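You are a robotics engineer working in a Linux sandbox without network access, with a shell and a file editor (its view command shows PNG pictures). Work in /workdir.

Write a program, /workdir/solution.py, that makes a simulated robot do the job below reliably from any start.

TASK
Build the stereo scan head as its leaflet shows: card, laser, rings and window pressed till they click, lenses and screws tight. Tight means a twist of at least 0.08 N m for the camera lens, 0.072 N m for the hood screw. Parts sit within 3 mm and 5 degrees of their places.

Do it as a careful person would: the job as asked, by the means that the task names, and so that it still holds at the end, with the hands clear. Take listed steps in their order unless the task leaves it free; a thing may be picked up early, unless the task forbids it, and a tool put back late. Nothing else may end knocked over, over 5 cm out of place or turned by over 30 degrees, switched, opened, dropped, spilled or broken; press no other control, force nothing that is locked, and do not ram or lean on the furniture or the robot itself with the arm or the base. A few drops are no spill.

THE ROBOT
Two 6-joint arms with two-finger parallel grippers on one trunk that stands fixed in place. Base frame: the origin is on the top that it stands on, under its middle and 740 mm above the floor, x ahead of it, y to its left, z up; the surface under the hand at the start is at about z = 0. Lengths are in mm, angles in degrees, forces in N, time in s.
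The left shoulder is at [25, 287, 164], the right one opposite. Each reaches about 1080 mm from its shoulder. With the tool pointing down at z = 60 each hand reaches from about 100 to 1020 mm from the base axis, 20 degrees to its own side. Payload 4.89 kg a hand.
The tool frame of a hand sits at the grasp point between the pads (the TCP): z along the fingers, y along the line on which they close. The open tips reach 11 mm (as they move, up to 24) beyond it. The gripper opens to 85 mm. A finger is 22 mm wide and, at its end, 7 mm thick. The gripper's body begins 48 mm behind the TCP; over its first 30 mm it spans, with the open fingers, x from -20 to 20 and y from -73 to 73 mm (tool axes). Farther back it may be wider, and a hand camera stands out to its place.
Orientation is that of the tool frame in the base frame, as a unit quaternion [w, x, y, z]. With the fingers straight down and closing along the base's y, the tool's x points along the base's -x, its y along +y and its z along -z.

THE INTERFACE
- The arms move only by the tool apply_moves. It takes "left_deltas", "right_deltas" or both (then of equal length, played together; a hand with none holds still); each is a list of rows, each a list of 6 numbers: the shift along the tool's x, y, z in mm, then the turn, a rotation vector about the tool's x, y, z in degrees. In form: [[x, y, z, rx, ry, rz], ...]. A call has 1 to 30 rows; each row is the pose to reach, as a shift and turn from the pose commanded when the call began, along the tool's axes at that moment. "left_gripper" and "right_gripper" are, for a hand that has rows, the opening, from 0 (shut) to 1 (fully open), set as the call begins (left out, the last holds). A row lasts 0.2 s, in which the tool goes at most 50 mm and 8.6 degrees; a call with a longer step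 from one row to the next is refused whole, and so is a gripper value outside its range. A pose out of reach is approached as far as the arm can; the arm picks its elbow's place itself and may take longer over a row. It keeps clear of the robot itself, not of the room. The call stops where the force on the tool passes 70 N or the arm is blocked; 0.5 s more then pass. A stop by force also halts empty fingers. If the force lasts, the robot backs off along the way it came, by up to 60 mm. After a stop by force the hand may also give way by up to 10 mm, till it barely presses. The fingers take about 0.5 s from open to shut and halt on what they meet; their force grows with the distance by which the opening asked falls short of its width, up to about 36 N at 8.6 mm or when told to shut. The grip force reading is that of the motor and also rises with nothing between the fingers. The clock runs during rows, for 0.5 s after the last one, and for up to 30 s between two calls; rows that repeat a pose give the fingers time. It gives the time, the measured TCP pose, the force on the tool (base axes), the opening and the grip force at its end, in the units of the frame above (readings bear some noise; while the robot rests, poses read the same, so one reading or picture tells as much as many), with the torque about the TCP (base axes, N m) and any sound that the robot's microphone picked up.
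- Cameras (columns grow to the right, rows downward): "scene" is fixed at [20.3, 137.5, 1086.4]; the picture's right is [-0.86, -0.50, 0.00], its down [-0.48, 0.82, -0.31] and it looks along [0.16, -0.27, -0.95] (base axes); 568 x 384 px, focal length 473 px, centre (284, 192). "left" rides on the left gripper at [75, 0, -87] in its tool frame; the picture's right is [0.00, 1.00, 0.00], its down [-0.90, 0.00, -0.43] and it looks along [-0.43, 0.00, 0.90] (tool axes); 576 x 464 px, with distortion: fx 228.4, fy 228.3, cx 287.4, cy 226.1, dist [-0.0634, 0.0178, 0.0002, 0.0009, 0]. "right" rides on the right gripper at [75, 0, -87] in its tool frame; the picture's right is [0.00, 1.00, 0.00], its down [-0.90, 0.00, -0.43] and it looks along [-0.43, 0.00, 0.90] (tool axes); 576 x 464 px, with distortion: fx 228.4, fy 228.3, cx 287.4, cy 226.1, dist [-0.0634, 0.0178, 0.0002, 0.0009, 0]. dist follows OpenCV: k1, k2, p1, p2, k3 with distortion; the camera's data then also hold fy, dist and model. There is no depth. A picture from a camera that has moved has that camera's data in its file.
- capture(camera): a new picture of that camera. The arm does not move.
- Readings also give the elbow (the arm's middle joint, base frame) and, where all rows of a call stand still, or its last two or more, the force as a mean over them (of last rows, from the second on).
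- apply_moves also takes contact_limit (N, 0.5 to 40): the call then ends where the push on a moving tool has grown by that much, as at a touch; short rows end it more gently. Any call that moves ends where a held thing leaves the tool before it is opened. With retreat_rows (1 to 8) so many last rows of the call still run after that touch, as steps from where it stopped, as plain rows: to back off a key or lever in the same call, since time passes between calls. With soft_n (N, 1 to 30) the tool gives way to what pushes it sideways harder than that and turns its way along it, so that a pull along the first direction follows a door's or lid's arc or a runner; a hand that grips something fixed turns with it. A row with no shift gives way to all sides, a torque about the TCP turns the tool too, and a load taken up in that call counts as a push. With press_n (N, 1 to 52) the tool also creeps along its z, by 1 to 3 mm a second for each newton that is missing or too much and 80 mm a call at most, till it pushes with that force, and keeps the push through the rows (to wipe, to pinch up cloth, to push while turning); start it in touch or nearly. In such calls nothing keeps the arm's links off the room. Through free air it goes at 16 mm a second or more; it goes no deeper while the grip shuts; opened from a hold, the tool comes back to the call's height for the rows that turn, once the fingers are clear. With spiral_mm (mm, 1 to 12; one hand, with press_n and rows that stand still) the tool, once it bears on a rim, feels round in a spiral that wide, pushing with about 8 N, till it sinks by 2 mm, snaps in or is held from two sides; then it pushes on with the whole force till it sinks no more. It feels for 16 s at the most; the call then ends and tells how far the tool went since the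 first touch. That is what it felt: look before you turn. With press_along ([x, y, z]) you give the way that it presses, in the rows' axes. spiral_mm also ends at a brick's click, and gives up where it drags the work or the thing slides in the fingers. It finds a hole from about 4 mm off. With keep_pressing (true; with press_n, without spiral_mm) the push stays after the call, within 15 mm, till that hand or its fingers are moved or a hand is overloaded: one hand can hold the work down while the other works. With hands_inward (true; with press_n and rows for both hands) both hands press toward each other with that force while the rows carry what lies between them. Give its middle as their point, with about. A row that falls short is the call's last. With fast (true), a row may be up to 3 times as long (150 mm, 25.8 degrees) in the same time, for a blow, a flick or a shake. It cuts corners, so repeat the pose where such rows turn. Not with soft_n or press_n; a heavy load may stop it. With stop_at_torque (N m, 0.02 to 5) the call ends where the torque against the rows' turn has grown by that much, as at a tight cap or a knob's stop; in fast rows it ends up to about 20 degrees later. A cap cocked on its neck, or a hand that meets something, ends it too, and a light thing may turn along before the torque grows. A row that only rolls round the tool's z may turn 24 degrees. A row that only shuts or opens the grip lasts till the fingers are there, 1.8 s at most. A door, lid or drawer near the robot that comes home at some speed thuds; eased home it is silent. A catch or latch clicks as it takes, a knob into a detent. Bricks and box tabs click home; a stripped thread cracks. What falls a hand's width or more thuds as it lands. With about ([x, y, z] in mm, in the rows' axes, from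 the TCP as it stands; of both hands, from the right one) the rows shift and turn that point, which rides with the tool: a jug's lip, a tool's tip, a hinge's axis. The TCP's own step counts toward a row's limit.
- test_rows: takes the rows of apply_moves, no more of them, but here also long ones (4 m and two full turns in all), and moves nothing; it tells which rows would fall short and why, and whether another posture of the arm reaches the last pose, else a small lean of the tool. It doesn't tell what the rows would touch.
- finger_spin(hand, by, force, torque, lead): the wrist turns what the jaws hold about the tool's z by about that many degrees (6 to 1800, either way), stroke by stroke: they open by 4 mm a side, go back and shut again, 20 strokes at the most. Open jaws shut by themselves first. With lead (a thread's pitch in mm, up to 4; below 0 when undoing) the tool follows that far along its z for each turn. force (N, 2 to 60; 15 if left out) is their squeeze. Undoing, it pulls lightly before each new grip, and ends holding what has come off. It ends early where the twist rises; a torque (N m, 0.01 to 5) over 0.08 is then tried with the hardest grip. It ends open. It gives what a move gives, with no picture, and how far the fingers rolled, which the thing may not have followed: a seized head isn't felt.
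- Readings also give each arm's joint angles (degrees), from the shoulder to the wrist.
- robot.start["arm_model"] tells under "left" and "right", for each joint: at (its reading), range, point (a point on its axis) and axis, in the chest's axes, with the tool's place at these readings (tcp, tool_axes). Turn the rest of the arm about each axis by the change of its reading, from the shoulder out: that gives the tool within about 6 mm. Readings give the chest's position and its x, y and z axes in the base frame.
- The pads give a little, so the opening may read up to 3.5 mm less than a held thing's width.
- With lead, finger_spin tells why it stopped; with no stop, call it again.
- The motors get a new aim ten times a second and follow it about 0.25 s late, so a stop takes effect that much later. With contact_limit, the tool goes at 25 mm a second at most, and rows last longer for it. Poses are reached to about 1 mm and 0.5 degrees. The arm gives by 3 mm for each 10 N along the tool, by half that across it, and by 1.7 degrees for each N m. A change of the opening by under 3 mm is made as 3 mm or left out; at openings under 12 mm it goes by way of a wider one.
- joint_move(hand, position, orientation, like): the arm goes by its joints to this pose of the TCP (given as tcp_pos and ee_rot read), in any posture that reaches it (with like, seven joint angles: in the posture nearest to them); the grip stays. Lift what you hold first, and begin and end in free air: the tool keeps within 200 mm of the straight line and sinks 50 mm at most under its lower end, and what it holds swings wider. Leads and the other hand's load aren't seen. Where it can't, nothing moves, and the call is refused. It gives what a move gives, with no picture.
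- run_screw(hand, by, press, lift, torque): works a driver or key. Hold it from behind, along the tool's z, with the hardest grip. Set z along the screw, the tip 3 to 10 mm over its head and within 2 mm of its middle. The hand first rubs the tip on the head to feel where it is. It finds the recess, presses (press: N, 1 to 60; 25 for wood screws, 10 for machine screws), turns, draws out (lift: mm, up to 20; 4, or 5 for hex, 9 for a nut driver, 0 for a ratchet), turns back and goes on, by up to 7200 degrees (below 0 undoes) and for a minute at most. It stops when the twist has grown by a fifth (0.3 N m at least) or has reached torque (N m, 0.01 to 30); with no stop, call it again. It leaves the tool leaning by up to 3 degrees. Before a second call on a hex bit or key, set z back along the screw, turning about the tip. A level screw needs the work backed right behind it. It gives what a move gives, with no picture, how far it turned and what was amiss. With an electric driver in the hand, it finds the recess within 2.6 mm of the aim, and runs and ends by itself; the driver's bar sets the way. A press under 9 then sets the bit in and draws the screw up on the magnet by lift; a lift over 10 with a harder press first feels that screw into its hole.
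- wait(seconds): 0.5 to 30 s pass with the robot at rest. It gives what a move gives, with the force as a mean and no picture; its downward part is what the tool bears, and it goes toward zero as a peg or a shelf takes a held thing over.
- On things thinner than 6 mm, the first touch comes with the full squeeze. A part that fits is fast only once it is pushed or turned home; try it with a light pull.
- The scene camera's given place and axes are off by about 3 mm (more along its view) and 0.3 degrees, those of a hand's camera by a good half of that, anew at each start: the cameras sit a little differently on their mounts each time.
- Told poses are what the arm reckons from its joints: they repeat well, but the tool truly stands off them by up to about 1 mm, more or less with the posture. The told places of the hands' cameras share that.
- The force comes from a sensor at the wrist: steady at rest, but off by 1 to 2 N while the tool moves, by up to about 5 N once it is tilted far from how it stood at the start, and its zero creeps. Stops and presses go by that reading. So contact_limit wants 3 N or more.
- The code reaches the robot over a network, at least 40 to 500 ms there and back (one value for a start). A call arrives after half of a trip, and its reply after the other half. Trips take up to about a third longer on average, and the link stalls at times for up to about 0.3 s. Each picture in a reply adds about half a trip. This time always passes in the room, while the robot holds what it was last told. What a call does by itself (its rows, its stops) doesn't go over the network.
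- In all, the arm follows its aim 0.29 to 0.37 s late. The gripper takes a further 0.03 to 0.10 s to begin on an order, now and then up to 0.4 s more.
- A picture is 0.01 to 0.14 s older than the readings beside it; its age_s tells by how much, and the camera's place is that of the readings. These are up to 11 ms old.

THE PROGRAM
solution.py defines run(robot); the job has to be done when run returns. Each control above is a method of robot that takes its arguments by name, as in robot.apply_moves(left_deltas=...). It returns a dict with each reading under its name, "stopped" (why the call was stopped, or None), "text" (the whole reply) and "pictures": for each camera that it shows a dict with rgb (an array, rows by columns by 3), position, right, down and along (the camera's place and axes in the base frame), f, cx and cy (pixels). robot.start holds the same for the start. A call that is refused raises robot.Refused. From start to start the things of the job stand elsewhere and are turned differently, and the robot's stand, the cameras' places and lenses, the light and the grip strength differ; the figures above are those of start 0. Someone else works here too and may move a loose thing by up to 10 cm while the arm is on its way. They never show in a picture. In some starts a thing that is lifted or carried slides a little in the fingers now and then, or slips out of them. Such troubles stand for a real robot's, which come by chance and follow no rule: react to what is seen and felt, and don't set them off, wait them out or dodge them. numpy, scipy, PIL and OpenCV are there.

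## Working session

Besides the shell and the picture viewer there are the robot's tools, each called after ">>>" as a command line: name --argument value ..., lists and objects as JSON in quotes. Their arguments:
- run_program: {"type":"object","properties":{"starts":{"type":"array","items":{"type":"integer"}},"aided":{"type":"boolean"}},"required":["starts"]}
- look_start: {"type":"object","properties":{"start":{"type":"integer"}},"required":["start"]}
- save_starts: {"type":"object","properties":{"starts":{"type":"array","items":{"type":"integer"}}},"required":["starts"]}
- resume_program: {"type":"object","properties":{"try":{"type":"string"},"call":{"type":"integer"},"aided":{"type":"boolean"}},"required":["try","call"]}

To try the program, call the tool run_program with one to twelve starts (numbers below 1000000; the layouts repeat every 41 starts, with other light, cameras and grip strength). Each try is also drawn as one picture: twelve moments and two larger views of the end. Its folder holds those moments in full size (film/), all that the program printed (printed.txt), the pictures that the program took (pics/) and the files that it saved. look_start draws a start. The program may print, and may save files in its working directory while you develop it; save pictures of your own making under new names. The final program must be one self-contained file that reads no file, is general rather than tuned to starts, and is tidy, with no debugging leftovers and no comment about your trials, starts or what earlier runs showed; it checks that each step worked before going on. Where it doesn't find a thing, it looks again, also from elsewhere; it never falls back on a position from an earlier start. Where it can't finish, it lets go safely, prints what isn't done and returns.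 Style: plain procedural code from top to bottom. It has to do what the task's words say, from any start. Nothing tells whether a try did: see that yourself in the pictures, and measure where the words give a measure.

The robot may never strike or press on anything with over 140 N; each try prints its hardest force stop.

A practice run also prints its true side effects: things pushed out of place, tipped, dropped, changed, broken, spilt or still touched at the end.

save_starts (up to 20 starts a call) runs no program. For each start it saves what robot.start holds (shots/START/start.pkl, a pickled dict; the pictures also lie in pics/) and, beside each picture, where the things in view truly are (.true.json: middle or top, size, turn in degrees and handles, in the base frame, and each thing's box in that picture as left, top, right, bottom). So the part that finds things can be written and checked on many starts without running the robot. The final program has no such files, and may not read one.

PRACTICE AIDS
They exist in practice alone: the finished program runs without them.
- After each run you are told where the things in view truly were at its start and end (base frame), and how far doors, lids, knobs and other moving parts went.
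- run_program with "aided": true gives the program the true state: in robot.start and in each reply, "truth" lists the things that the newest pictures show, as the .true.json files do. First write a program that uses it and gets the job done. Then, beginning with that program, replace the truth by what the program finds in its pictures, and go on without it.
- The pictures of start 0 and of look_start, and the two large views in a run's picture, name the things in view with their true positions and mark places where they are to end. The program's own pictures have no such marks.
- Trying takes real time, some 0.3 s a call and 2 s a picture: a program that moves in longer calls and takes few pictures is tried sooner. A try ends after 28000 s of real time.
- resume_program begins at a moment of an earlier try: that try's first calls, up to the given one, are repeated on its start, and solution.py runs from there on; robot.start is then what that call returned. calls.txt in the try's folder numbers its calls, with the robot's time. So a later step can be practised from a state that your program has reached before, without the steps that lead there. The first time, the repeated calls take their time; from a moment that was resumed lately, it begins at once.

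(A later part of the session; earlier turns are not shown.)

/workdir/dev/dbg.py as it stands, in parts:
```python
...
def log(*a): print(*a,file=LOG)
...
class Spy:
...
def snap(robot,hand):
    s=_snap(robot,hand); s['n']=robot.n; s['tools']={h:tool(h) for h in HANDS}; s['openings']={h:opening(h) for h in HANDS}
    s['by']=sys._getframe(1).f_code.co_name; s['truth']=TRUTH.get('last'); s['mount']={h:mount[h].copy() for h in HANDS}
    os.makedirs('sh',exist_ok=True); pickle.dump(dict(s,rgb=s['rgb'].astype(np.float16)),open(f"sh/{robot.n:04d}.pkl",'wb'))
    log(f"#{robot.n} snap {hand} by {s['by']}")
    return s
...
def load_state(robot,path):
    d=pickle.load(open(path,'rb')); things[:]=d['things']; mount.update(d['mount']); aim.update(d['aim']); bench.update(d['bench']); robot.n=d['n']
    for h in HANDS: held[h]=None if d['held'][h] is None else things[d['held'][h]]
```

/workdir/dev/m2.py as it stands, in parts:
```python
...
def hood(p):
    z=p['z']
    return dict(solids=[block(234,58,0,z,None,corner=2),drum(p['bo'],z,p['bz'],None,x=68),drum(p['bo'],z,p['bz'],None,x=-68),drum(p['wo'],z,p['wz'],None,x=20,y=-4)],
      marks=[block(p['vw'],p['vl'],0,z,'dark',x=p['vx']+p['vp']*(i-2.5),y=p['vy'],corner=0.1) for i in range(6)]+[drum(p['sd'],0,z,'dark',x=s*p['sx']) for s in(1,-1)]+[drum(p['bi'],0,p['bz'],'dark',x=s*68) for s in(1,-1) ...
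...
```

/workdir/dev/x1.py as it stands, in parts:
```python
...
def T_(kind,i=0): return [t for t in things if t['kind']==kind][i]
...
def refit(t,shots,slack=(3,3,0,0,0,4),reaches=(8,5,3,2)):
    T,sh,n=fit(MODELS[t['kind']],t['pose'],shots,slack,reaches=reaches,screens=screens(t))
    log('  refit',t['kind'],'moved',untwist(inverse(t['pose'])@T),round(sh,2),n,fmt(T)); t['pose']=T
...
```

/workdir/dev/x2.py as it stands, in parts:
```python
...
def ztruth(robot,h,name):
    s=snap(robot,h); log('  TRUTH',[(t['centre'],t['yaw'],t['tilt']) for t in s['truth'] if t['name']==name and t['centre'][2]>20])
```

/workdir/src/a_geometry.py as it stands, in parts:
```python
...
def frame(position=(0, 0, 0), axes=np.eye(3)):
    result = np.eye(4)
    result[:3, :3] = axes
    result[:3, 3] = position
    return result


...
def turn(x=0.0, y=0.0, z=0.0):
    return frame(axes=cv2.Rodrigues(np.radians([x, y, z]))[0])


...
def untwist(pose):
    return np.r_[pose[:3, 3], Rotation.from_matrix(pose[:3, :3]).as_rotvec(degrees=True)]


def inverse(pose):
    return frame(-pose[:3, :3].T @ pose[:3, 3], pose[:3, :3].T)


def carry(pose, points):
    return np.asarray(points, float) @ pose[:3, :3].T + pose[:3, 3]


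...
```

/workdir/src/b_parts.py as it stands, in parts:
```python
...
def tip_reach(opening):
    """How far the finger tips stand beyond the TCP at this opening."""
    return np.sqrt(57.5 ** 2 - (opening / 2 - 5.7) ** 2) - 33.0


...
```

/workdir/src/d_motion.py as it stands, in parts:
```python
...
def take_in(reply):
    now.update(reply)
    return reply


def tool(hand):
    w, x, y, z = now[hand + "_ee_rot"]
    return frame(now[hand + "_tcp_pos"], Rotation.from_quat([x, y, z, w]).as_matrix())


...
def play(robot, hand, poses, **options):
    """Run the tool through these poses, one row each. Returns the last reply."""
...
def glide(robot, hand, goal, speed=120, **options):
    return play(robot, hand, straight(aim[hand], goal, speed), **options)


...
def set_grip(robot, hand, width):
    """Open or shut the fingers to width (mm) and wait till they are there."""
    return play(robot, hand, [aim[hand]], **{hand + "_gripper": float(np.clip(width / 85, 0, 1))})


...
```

```bash
cd /workdir && dev/lg 015 330 | grep -E "TOUCH [0-9]|TORQUE|TRUTH|finger_spin|heard|STATE" | sed "s/{.*}//" | cut -c1-250
```

```text
#359 689.0 finger_spin  l:[317.6, -199.1, 73.7] F[0.2, 0.1, -0.3] w14.8  | fingers rolled: 840.0 | strokes: 9 
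  TORQUE [-0.01, 0.03, 0.0] [ 0.82 -0.96  0.59  0.18  0.99 37.27]
  TRUTH [([317.0, -199.0, 40.0], -131.0, 0)]
  TOUCH 52.68 [-0.3, -0.4, 0.4]
#369 734.8 finger_spin  l:[318.3, -199.2, 73.5] F[-0.1, -0.4, -0.4] w14.4  | fingers rolled: 122.0 | strokes: 5 | stopped: the twist at the wrist rose to the torque asked for STOP:the twist at the wrist rose to the torque asked for
  TORQUE [0.03, 0.0, 0.0] [  0.74  -0.26   0.79   0.4   -0.25 -12.9 ]
  TRUTH [([318.0, -199.0, 40.0], -134.0, 0)]
  TOUCH 52.78 [-0.2, -0.2, 0.2]
#379 780.7 finger_spin  l:[319.0, -198.6, 73.4] F[0.0, 0.0, -0.5] w14.4  | fingers rolled: 163.0 | strokes: 5 | stopped: the twist at the wrist rose to the torque asked for STOP:the twist at the wrist rose to the torque asked for
  TORQUE [-0.02, 0.01, -0.02] [  1.36   0.43   0.89   0.26  -0.26 -68.92]
  TRUTH [([319.0, -199.0, 40.0], -137.0, 0)]
  TOUCH 52.68 [-0.2, 0.1, 0.4]
  TORQUE -27 [-0.09, -0.03, 0.06] -27.379566413800806 37.5
  TORQUE -24 [0.0, -0.08, 0.03] -24.13548284256407 38.2
  TORQUE -21 [-0.06, 0.03, 0.03] -21.08373858585932 37.6
  TORQUE -18 [0.05, -0.04, 0.05] -18.126272088082086 37.8
  TORQUE -15 [0.03, 0.0, 0.07] -15.261795320937654 37.9
  TORQUE -12 [0.02, 0.01, 0.1] -12.327390214514779 38.6
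  TORQUE -9 [-0.01, -0.02, 0.12] -9.15840161478075 38.2
  TORQUE -6 [-0.06, -0.04, 0.1] -5.91320895320372 37.6
  TORQUE -3 [-0.05, -0.05, 0.09] -3.075877158846872 38.2
  TORQUE 0 [-0.03, 0.0, 0.1] -0.15859361095634814 37.4
  TORQUE 3 [-0.04, -0.05, 0.07] 3.0809450278414836 37.6
  TORQUE 6 [-0.02, 0.04, 0.04] 6.2487728837778755 38.0
  TORQUE 9 [0.01, 0.01, 0.03] 8.846361583817353 37.2
  TORQUE 12 [0.01, -0.01, 0.03] 12.102881818655923 37.6
  TORQUE 15 [0.01, -0.01, 0.04] 14.715073089514553 38.0
  TORQUE 18 [0.02, 0.06, 0.05] 17.83124675599817 37.8
  TRUTH [([319.0, -199.0, 40.0], -139.0, 0)]
  TOUCH 52.48 [-0.3, -0.3, 0.5]
STATE screw1 call 413
```

```bash
cd /workdir
cat > solution.py <<'EOF'
exec(open('/workdir/dev/dbg.py').read()); exec(open('/workdir/dev/x1.py').read()); exec(open('/workdir/dev/x2.py').read())
def run(robot):
    robot=Spy(robot); take_in(robot.start); load_state(robot,'/workdir/runs/015_start8/state_screw1.pkl'); h='left'
    s=snap(robot,h); C=T_('hood'); refit(C,[s],(2,2,0,0,0,2),(4,3,2))
    P=frame(carry(C['pose'],(SCREW_X,0,0)),aim[h][:3,:3])
    at=lambda z:frame((P[0,3],P[1,3],z+tip_reach(9)),P[:3,:3])
    set_grip(robot,h,16); glide(robot,h,at(66)); glide(robot,h,at(49.8),30)
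    for T in (0.08,0.12,0.16,0.2,0.25,0.3,0.4):
        glide(robot,h,at(49.8)@turn(z=-33)); set_grip(robot,h,0)
        r=play(robot,h,[at(49.8)@turn(z=a) for a in np.arange(-27,34,6)],stop_at_torque=T); log('  TORQUE',T,r[h+'_wrist_torque'],r[h+'_ft_force'],untwist(inverse(at(49.8))@tool(h)),r['stopped'])
        set_grip(robot,h,16); ztruth(robot,h,'hood screw'); ztruth(robot,h,'scan head hood')
EOF
```

```text
(no output)
```

>>> resume_program --try "015_start8" --call 413 --aided true

```text
start 8: the program ran to its end; ended at 888 s after 46 calls; force stops 0; side effects: none; picture: runs/016_start8/film.png
truly, at the start (base frame, mm): scan head chassis middle [320.0, -96.0, 23.0], turned -91.0 degrees; copper heat sink middle [88.0, -236.0, 17.0], turned 144.0 degrees; camera module middle [248.0, 71.0, 18.0], turned -16.0 degrees; camera module middle [191.0, -19.0, 18.0], turned 64.0 degrees; scan head hood middle [405.0, -100.0, 25.0], turned -87.0 degrees; circuit card middle [435.0, -304.0, 22.0], turned -89.0 degrees; laser module middle [500.0, -240.0, 10.0], turned 157.0 degrees; camera lens middle [279.0, -256.0, 13.0], turned 112.0 degrees; camera lens middle [116.0, -101.0, 13.0], turned -50.0 degrees; hood screw middle [526.0, -360.0, 3.0], turned -134.0 degrees; lamp ring middle [535.0, 195.0, 6.0], turned -47.0 degrees; hood screw middle [511.0, -300.0, 3.0], turned -179.0 degrees; lamp ring middle [128.0, 69.0, 6.0], turned 146.0 degrees; laser window middle [246.0, -193.0, 8.0], turned -149.0 degrees; scan head leaflet middle [642.0, -100.0, 133.0], turned -90.0 degrees; cross screwdriver middle [496.0, -64.0, 15.0], turned -82.0 degrees
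truly, at the end (base frame, mm): scan head chassis middle [321.0, -95.0, 23.0], turned -92.0 degrees; camera module middle [324.0, -27.0, 24.0], turned -92.0 degrees; camera module middle [319.0, -162.0, 24.0], turned -2.0 degrees; scan head hood middle [321.0, -94.0, 31.0], turned -92.0 degrees; laser module middle [317.0, -114.0, 27.0], turned -95.0 degrees; camera lens middle [279.0, -256.0, 13.0], turned 112.0 degrees; camera lens middle [116.0, -101.0, 13.0], turned -50.0 degrees; hood screw middle [526.0, -360.0, 3.0], turned -134.0 degrees; lamp ring middle [535.0, 195.0, 6.0], turned -47.0 degrees; hood screw middle [318.0, -199.0, 40.0], turned -144.0 degrees; lamp ring middle [128.0, 69.0, 6.0], turned 146.0 degrees; laser window middle [246.0, -193.0, 8.0], turned -149.0 degrees; card and screw holder middle [411.0, -304.0, 8.0], turned -89.0 degrees; cross screwdriver middle [496.0, -64.0, 15.0], turned -82.0 degrees; scan head leaflet middle [642.0, -100.0, 133.0], turned -90.0 degrees; roller middle [323.0, -615.0, 27.0], turned 0.0 degrees
```

```bash
cd /workdir; ls; ls src dev runs; wc -l src/*.py dev/*.py; dev/lg 016 330 | grep -E "TORQUE|TRUTH|heard"
```

```text
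dev
pics
runs
shots
solution.py
src
start0
v
dev:
base0.py
dbg.py
e1.py
e2.py
e3.py
lg
lib.py
m1.py
m2.py
m3.py
m4.py
m8.pkl
m8b.pkl
p1.py
p2.py
survey0.py
t.py
vw.py
x1.py
x2.py

runs:
002_start0
003_start8
004_start8
005_start8
006_start8
007_start8
008_start8
009_start8
010_start8
011_start1
011_start11
011_start13
011_start14
011_start16
011_start4
012_start8
013_start8
014_start8
015_start8
016_start8

src:
a_geometry.py
b_parts.py
c_vision.py
d_motion.py
e_finding.py
f_clutter.py
  163 src/a_geometry.py
  128 src/b_parts.py
  166 src/c_vision.py
  291 src/d_motion.py
  159 src/e_finding.py
   48 src/f_clutter.py
   59 dev/base0.py
   42 dev/dbg.py
   18 dev/e1.py
   42 dev/e2.py
   41 dev/e3.py
   43 dev/lib.py
   45 dev/m1.py
   31 dev/m2.py
   10 dev/m3.py
   29 dev/m4.py
   16 dev/p1.py
   21 dev/p2.py
   15 dev/survey0.py
    5 dev/t.py
   28 dev/vw.py
   51 dev/x1.py
   62 dev/x2.py
 1513 total
  TORQUE 0.08 [0.0, 0.01, -0.11] [0.4, -0.2, -0.3] [ -0.34   0.31   0.29  -0.08   0.08 -31.29] stopped in row 2 (left hand): the torque grew by the amount asked; the commanded pose is now the measured one
  TRUTH [([319.0, -199.0, 40.0], -139.0, 0)]
  TRUTH [([321.0, -95.0, 31.0], -92.0, 0)]
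  TORQUE 0.12 [-0.04, -0.07, -0.06] [-0.4, 0.0, 0.0] [ -0.44   0.31   0.59  -0.08   0.08 -10.21] stopped in row 6 (left hand): the torque grew by the amount asked; the commanded pose is now the measured one
  TRUTH [([318.0, -199.0, 40.0], -139.0, 0)]
  TRUTH [([321.0, -95.0, 31.0], -92.0, 0)]
  TORQUE 0.16 [-0.07, -0.07, 0.07] [-0.7, 0.5, 0.0] [-0.65  0.02  0.69  0.08  0.08 32.66] None
  TRUTH [([318.0, -199.0, 40.0], -140.0, 0)]
  TRUTH [([321.0, -95.0, 31.0], -92.0, 0)]
  TORQUE 0.2 [0.01, -0.07, 0.01] [1.1, 0.2, 7.0] [-0.64  0.72 -2.61 -0.33  0.17 32.76] None
  TRUTH [([318.0, -199.0, 40.0], -140.0, 0)]
  TRUTH [([321.0, -95.0, 31.0], -92.0, 0)]
  TORQUE 0.25 [0.02, 0.07, 0.1] [0.2, -0.2, 3.2] [-0.25 -0.09  0.79 -0.08  0.08 32.5 ] None
  TRUTH [([318.0, -199.0, 40.0], -142.0, 0)]
  TRUTH [([321.0, -95.0, 31.0], -92.0, 0)]
  TORQUE 0.3 [-0.07, -0.06, 0.09] [0.0, 0.2, -0.4] [ 0.34 -0.4   0.69 -0.08 -0.08 32.91] None
  TRUTH [([318.0, -199.0, 40.0], -144.0, 0)]
  TRUTH [([321.0, -94.0, 31.0], -92.0, 0)]
  TORQUE 0.4 [-0.05, -0.07, 0.09] [-0.6, 0.5, -0.3] [-0.06 -0.2   0.69  0.08 -0.08 33.01] None
  TRUTH [([318.0, -199.0, 40.0], -144.0, 0)]
  TRUTH [([321.0, -94.0, 31.0], -92.0, 0)]
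```

```bash
cd /workdir; cat src/a_geometry.py src/b_parts.py
```

```text
import itertools

import cv2
import numpy as np
from scipy import ndimage
from scipy.spatial.transform import Rotation

HANDS = ("left", "right")
OTHER = {"left": "right", "right": "left"}
UP = np.array([0.0, 0.0, 1.0])


class Trouble(Exception):
    """A step did not work out."""


# ---------------------------------------------------------------- frames (4 x 4, mm and degrees)

def frame(position=(0, 0, 0), axes=np.eye(3)):
    result = np.eye(4)
    result[:3, :3] = axes
    result[:3, 3] = position
    return result


def shift(x=0.0, y=0.0, z=0.0):
    return frame((x, y, z))


def turn(x=0.0, y=0.0, z=0.0):
    return frame(axes=cv2.Rodrigues(np.radians([x, y, z]))[0])


def twist(six):
    return shift(*six[:3]) @ turn(*six[3:])


def untwist(pose):
    return np.r_[pose[:3, 3], Rotation.from_matrix(pose[:3, :3]).as_rotvec(degrees=True)]


def inverse(pose):
    return frame(-pose[:3, :3].T @ pose[:3, 3], pose[:3, :3].T)


def carry(pose, points):
    return np.asarray(points, float) @ pose[:3, :3].T + pose[:3, 3]


def unit(vector):
    return vector / np.maximum(np.linalg.norm(vector, axis=-1, keepdims=True), 1e-9)


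def heading(vector):
    return np.degrees(np.arctan2(vector[1], vector[0]))


def angle_between(a, b):
    return np.degrees(np.arccos(np.clip(unit(a) @ unit(b), -1, 1)))


def fingers_down(position, yaw):
    """Tool pose that points straight down; the hand camera looks along the heading yaw."""
    return shift(*position) @ turn(z=yaw) @ turn(y=180)


# ---------------------------------------------------------------- shapes

def block(length, width, z0, z1, colour=None, x=0.0, y=0.0, corner=0.5, edged=True):
    """A box standing on the part's x-y plane; edged tells whether its edges show clearly."""
    return {"middle": np.array([x, y, (z0 + z1) / 2]), "half": np.array([length, width, z1 - z0]) / 2,
            "corner": corner, "round": False, "colour": colour, "edged": edged}


def drum(diameter, z0, z1, colour=None, x=0.0, y=0.0, edged=True):
    return dict(block(diameter, diameter, z0, z1, colour, x, y, diameter / 2, edged), round=True)


def distance_to(solid, points):
    """Distance of points (in the solid's part frame) from the solid; below zero inside it."""
    offset = np.abs(points - solid["middle"])
    if solid["round"]:
        offset = np.stack([np.hypot(offset[..., 0], offset[..., 1]), offset[..., 2]], -1) - solid["half"][1:]
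    else:
        offset = offset - solid["half"]
    return np.linalg.norm(np.maximum(offset, 0), axis=-1) + np.minimum(offset.max(-1), 0)


def ray_span(solid, eye, points, shrink=0.15):
    """Where the rays from eye (0) through points (1) enter and leave the solid."""
    start, way, half = eye - solid["middle"], points - eye, solid["half"] - shrink
    way = np.where(np.abs(way) < 1e-9, 1e-9, way)
    a, b = (-half - start) / way, (half - start) / way
    enter, leave = np.minimum(a, b).max(1), np.maximum(a, b).min(1)
    if solid["round"]:
        square = (way[:, :2] ** 2).sum(1)
        nearest = -(way[:, :2] @ start[:2]) / square
        depth = nearest ** 2 - (start[:2] @ start[:2] - half[0] ** 2) / square
        root = np.sqrt(np.maximum(depth, 0))
        enter, leave = np.maximum(enter, nearest - root), np.minimum(leave, nearest + root)
    return enter, leave


def perimeter(solid, spacing):
    """Points round the solid's cross-section, with their outward normals."""
    corner = solid["corner"]
    core = solid["half"][:2] - corner
    count = max(int(np.ceil(corner * np.pi / 2 / spacing)), 3) if solid["round"] else 0
    points, normals = [], []
    for quarter, signs in enumerate([(1, 1), (-1, 1), (-1, -1), (1, -1)]):
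        for angle in (quarter + (np.arange(count) + 0.5) / max(count, 1)) * np.pi / 2:
            normals.append([np.cos(angle), np.sin(angle)])
            points.append(corner * np.array(normals[-1]))
        if not solid["round"]:
            normal = np.round([np.cos((quarter + 1) * np.pi / 2), np.sin((quarter + 1) * np.pi / 2)])
            first = core * signs + corner * normal
            last = 2 * (first @ normal) * normal - first
            steps = max(int(np.linalg.norm(last - first) / spacing), 1)
            for share in (np.arange(steps) + 1) / (steps + 1):
                normals.append(normal)
                points.append(first + share * (last - first))
    return np.array(points) + solid["middle"][:2], np.array(normals)


def outline(solid, eye, spacing):
    """Points on the solid's contour as seen from eye, with tangents and outward normals."""
    z0, z1 = solid["middle"][2] - solid["half"][2], solid["middle"][2] + solid["half"][2]
    flat, side = perimeter(solid, spacing)
    side = np.c_[side, np.zeros(len(side))]
    facing = ((eye[:2] - flat) * side[:, :2]).sum(1) > 0
    points, tangents, normals = [], [], []
    for z, cap in ((z0, -UP), (z1, UP)):
        on = facing != ((eye[2] - z) * cap[2] > 0)
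        points.append(np.c_[flat[on], np.full(on.sum(), z)])
        tangents.append(np.cross(UP, side[on]))
        normals.append(side[on] + cap)
    core = solid["half"][:2] - solid["corner"]
    pivots = solid["middle"][:2] + core * np.array([(1, 1), (-1, 1), (-1, -1), (1, -1)])
    ways = pivots - eye[:2]
    reach = np.linalg.norm(ways, axis=1)
    if facing.any() and reach.min() > solid["corner"]:
        ahead = unit(solid["middle"][:2] - eye[:2])
        angles = np.arctan2(ahead[0] * ways[:, 1] - ahead[1] * ways[:, 0], ways @ ahead)
        steps = max(int((z1 - z0) / spacing), 1)
        heights = z0 + (z1 - z0) * (np.arange(steps) + 1) / (steps + 1)
        for sign in (1, -1):
            graze = sign * angles + np.arcsin(solid["corner"] / reach)
            angle = np.arctan2(ahead[1], ahead[0]) + sign * (graze.max() + np.pi / 2)
            normal = np.array([np.cos(angle), np.sin(angle), 0])
            foot = pivots[graze.argmax()] + solid["corner"] * normal[:2]
            points.append(np.c_[np.tile(foot, (steps, 1)), heights])
            tangents.append(np.tile(UP, (steps, 1)))
            normals.append(np.tile(normal, (steps, 1)))
    return np.vstack(points), np.vstack(tangents), np.vstack(normals)


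def rim(solid, eye, spacing):
    """The edge of the solid's top face (a pocket's mouth, a print), where eye is above it."""
    z = solid["middle"][2] + solid["half"][2]
    flat, side = perimeter(solid, spacing)
    points, side = np.c_[flat, np.full(len(flat), z)], np.c_[side, np.zeros(len(side))]
    on = unit(eye - points)[:, 2] > 0.25
    return points[on], np.cross(UP, side[on]), side[on]


# ---------------------------------------------------------------- the gripper

def tip_reach(opening):
    """How far the finger tips stand beyond the TCP at this opening."""
    return np.sqrt(57.5 ** 2 - (opening / 2 - 5.7) ** 2) - 33.0


def gripper_solids(opening):
    tip, half = tip_reach(opening), opening / 2
    solids = [block(40, 80, -80, -46)]
    for side in (1, -1):
        solids += [block(22, 8, tip - 38, tip, y=side * (half + 4)),
                   block(22, 14, tip - 38, tip - 5, y=side * (half + 7)),
                   block(36, 34 + 0.3 * half, -80, tip - 40, y=side * (0.85 * half + 14))]
    return solids


def gripper_balls(opening):
    """The hand as balls (x, y, z, radius) in its tool frame."""
    tip, half = tip_reach(opening), opening / 2
    knuckle = np.array([58.0, -62 - 0.27 * opening])
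    joint = np.array([half + 20, tip - 48])
    balls = [(0, 0, -150, 40), (0, 0, -122, 40), (0, 0, -72, 26), (0, 24, -82, 24), (0, -24, -82, 24),
             (80, 0, -99, 21), (55, 0, -112, 12), (-45, 0, -112, 21), (-45, 0, -94, 21)]
    for side in (1, -1):
        for x in (-7.5, 0, 7.5):
            balls.append((x, side * (half + 3.7), tip - 3.7, 3.7))
        for x, back in itertools.product((-4.5, 4.5), (12, 22, 32)):
            balls.append((x, side * (half + 7.2), tip - back, 7.2))
        for x in (-8, 8):
            balls += [(x, side * (half + 8), tip - 47, 11), (x, side * (half / 2 + 10), tip / 2 - 58, 11)]
        for share in (0, 0.5, 1):
            y, z = joint + share * (knuckle - joint)
            balls.append((0, side * y, z, 12))
    return np.array(balls, float)


# ---------------------------------------------------------------- the things of the job
# A part's frame has its origin under its middle, and z up as it sits in the finished head.

DECK, LEDGE, HOOD_TOP, BOSS_TOP = 14.0, 6.0, 43.3, 49.2
CAMERA_X, SCREW_X, SINK_AT, LASER_AT, SLOT_Y = 68.0, 104.0, (-22.0, -8.0), (20.0, -4.0), 19.3


def lying(height, middle, tilt=90.0, spin=0.0):
    return shift(z=height) @ turn(y=tilt) @ turn(z=spin) @ shift(z=-middle)


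def toppled(height):
    return shift(z=height) @ turn(x=180)


# solids: the body; marks: holes and prints on top faces; rests: the ways it may lie on the bench, the
# usual one first; key: a colour blob that gives it away (colour, height, radius), or a pair of such
# blobs (and their distance); count: how many the job has.
MODELS = {
    "chassis": {
        "solids": [block(234, 58, 0, LEDGE, "grey", corner=5), block(224, 50, LEDGE, DECK, "grey", edged=False),
                   *[drum(10.5, DECK, 46, "yellow", side * SCREW_X) for side in (1, -1)]],
        "marks": [*[block(29.8, 29.8, 0, DECK, "shade", side * CAMERA_X) for side in (1, -1)],
                  block(25.8, 25.8, 0, DECK, "shade", *SINK_AT), drum(20.8, 0, DECK, "shade", *LASER_AT),
                  block(80.8, 2.3, 0, DECK, "shade", 0, SLOT_Y),
                  *[drum(5, 0, 46, "shade", side * SCREW_X) for side in (1, -1)]],
        "rests": [shift()], "key": ("yellow", 34, 5, 2 * SCREW_X), "body": "grey", "count": 1},
    "hood": {
        "solids": [block(234, 58, 0, HOOD_TOP, "light", corner=2, edged=False),
                   drum(19.5, HOOD_TOP, BOSS_TOP, None, *LASER_AT, edged=False),
                   *[drum(35, HOOD_TOP, BOSS_TOP, None, side * CAMERA_X, edged=False) for side in (1, -1)]],
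        "marks": [*[block(1.9, 24, 0, HOOD_TOP, "shade", -34 + 4.8 * i, -8, 0.1) for i in range(6)],
                  *[drum(5.4, 0, HOOD_TOP, "shade", side * SCREW_X) for side in (1, -1)],
                  *[drum(29.2, 0, BOSS_TOP, "hole", side * CAMERA_X) for side in (1, -1)],
                  drum(14.6, 0, BOSS_TOP, "hole", *LASER_AT)],
        "rests": [shift()], "key": ("hole", 46, 11, 2 * CAMERA_X), "body": None, "count": 1},
    "holder": {
        "solids": [block(110, 90, 0, 16, "grey", corner=7)],
        "marks": [drum(5, 0, 16, "shade", side * 28, -22) for side in (1, -1)],
        "rests": [shift()], "key": ("grey", 14, 45), "body": "grey", "count": 1},
    "card": {
        "solids": [block(79.5, 1.6, 0, 37.4, "green", corner=0.1), block(25.8, 4, 12.5, 34.5, "metal", 0, -2.8)],
        "rests": [shift(z=4), lying(0.8, 18.7, spin=-90), lying(2.8, 18.7, spin=90)],
        "key": ("green", 26, 10), "body": "green", "count": 1},
    "sink": {
        "solids": [block(25, 25, 0, 34.2, "copper", corner=0.2)],
        "marks": [block(1.9, 25, 0, 34.2, "shade", 3.83 * (i - 2.5), corner=0.1) for i in range(6)],
        "rests": [shift(), lying(12.5, 17), lying(12.5, 17, spin=90), toppled(34.2)],
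        "key": ("copper", 14, 12), "body": "copper", "count": 1},
    "laser": {
        "solids": [drum(19.8, 0, 22, "blue"), drum(20.2, 22, 30, "yellow"), drum(19.8, 30, 38, "blue"),
                   drum(12.2, 38, 41.8, "yellow")],
        "rests": [lying(10, 19), shift(), toppled(41.8)], "key": ("blue", 10, 13), "body": "blue", "count": 1},
    "module": {
        "solids": [block(28.6, 28.6, 0, 30.5, "red", corner=2), drum(25.3, 30.5, 35.5, "metal")],
        "rests": [shift(), lying(14.3, 15), toppled(35.5)], "key": ("red", 14, 14), "body": "red", "count": 2},
    "screw": {
        "solids": [drum(5, 0, 22, "steel"), drum(9, 22, 26, "steel")],
        "rests": [lying(3.6, 15, 83), toppled(26)], "key": ("steel", 3.5, 6), "body": "steel", "count": 2},
    "lens": {
        "solids": [drum(16, 0, 5.5, "metal", edged=False), drum(23.5, 5.5, 23.8, "dark"), drum(27.2, 23.8, 41, "dark")],
        "rests": [lying(13.2, 23, 87), shift(), toppled(41)], "key": ("dark", 13, 13), "body": "dark", "count": 2},
    "ring": {
        "solids": [drum(52, 0, 11.8, "dark")],
        "marks": [drum(35.5, 0, 11.8, "open")],
        "rests": [shift(), toppled(11.8)], "key": ("dark", 8, 26), "body": "dark", "count": 2},
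    "window": {
        "solids": [drum(26, 0, 15.4, "blue")],
        "marks": [drum(18, 0, 15.4, "shade")],
        "rests": [shift(), lying(13, 7.7), toppled(15.4)], "key": ("blue", 9, 12), "body": "blue", "count": 1},
    "driver": {
        "solids": [drum(5.5, 0, 95, edged=False), drum(25, 95, 120, "copper"), drum(31, 120, 189, "dark"),
                   drum(31, 189, 204, "copper")],
        "rests": [lying(14.5, 151, 86)], "key": ("copper", 14, 10, 88), "body": "dark", "count": 1},
}


def balls_of(model):
    """A carried thing as balls (x, y, z, radius) in its own frame."""
    balls = []
    for solid in model["solids"]:
        radius = min(solid["half"].min(), 8.0) if not solid["round"] else min(solid["half"].min(), 14.0)
        room = solid["half"] - radius
        spots = [np.linspace(-r, r, int(np.ceil(2 * r / max(2 * radius, 14))) + 1) for r in room]
        for spot in itertools.product(*spots):
            across = np.hypot(spot[0], spot[1])
            scale = min(1.0, room[0] / across) if solid["round"] and across else 1.0
            balls.append([*(solid["middle"] + np.array(spot) * (scale, scale, 1)), radius])
    return np.array(balls)
```

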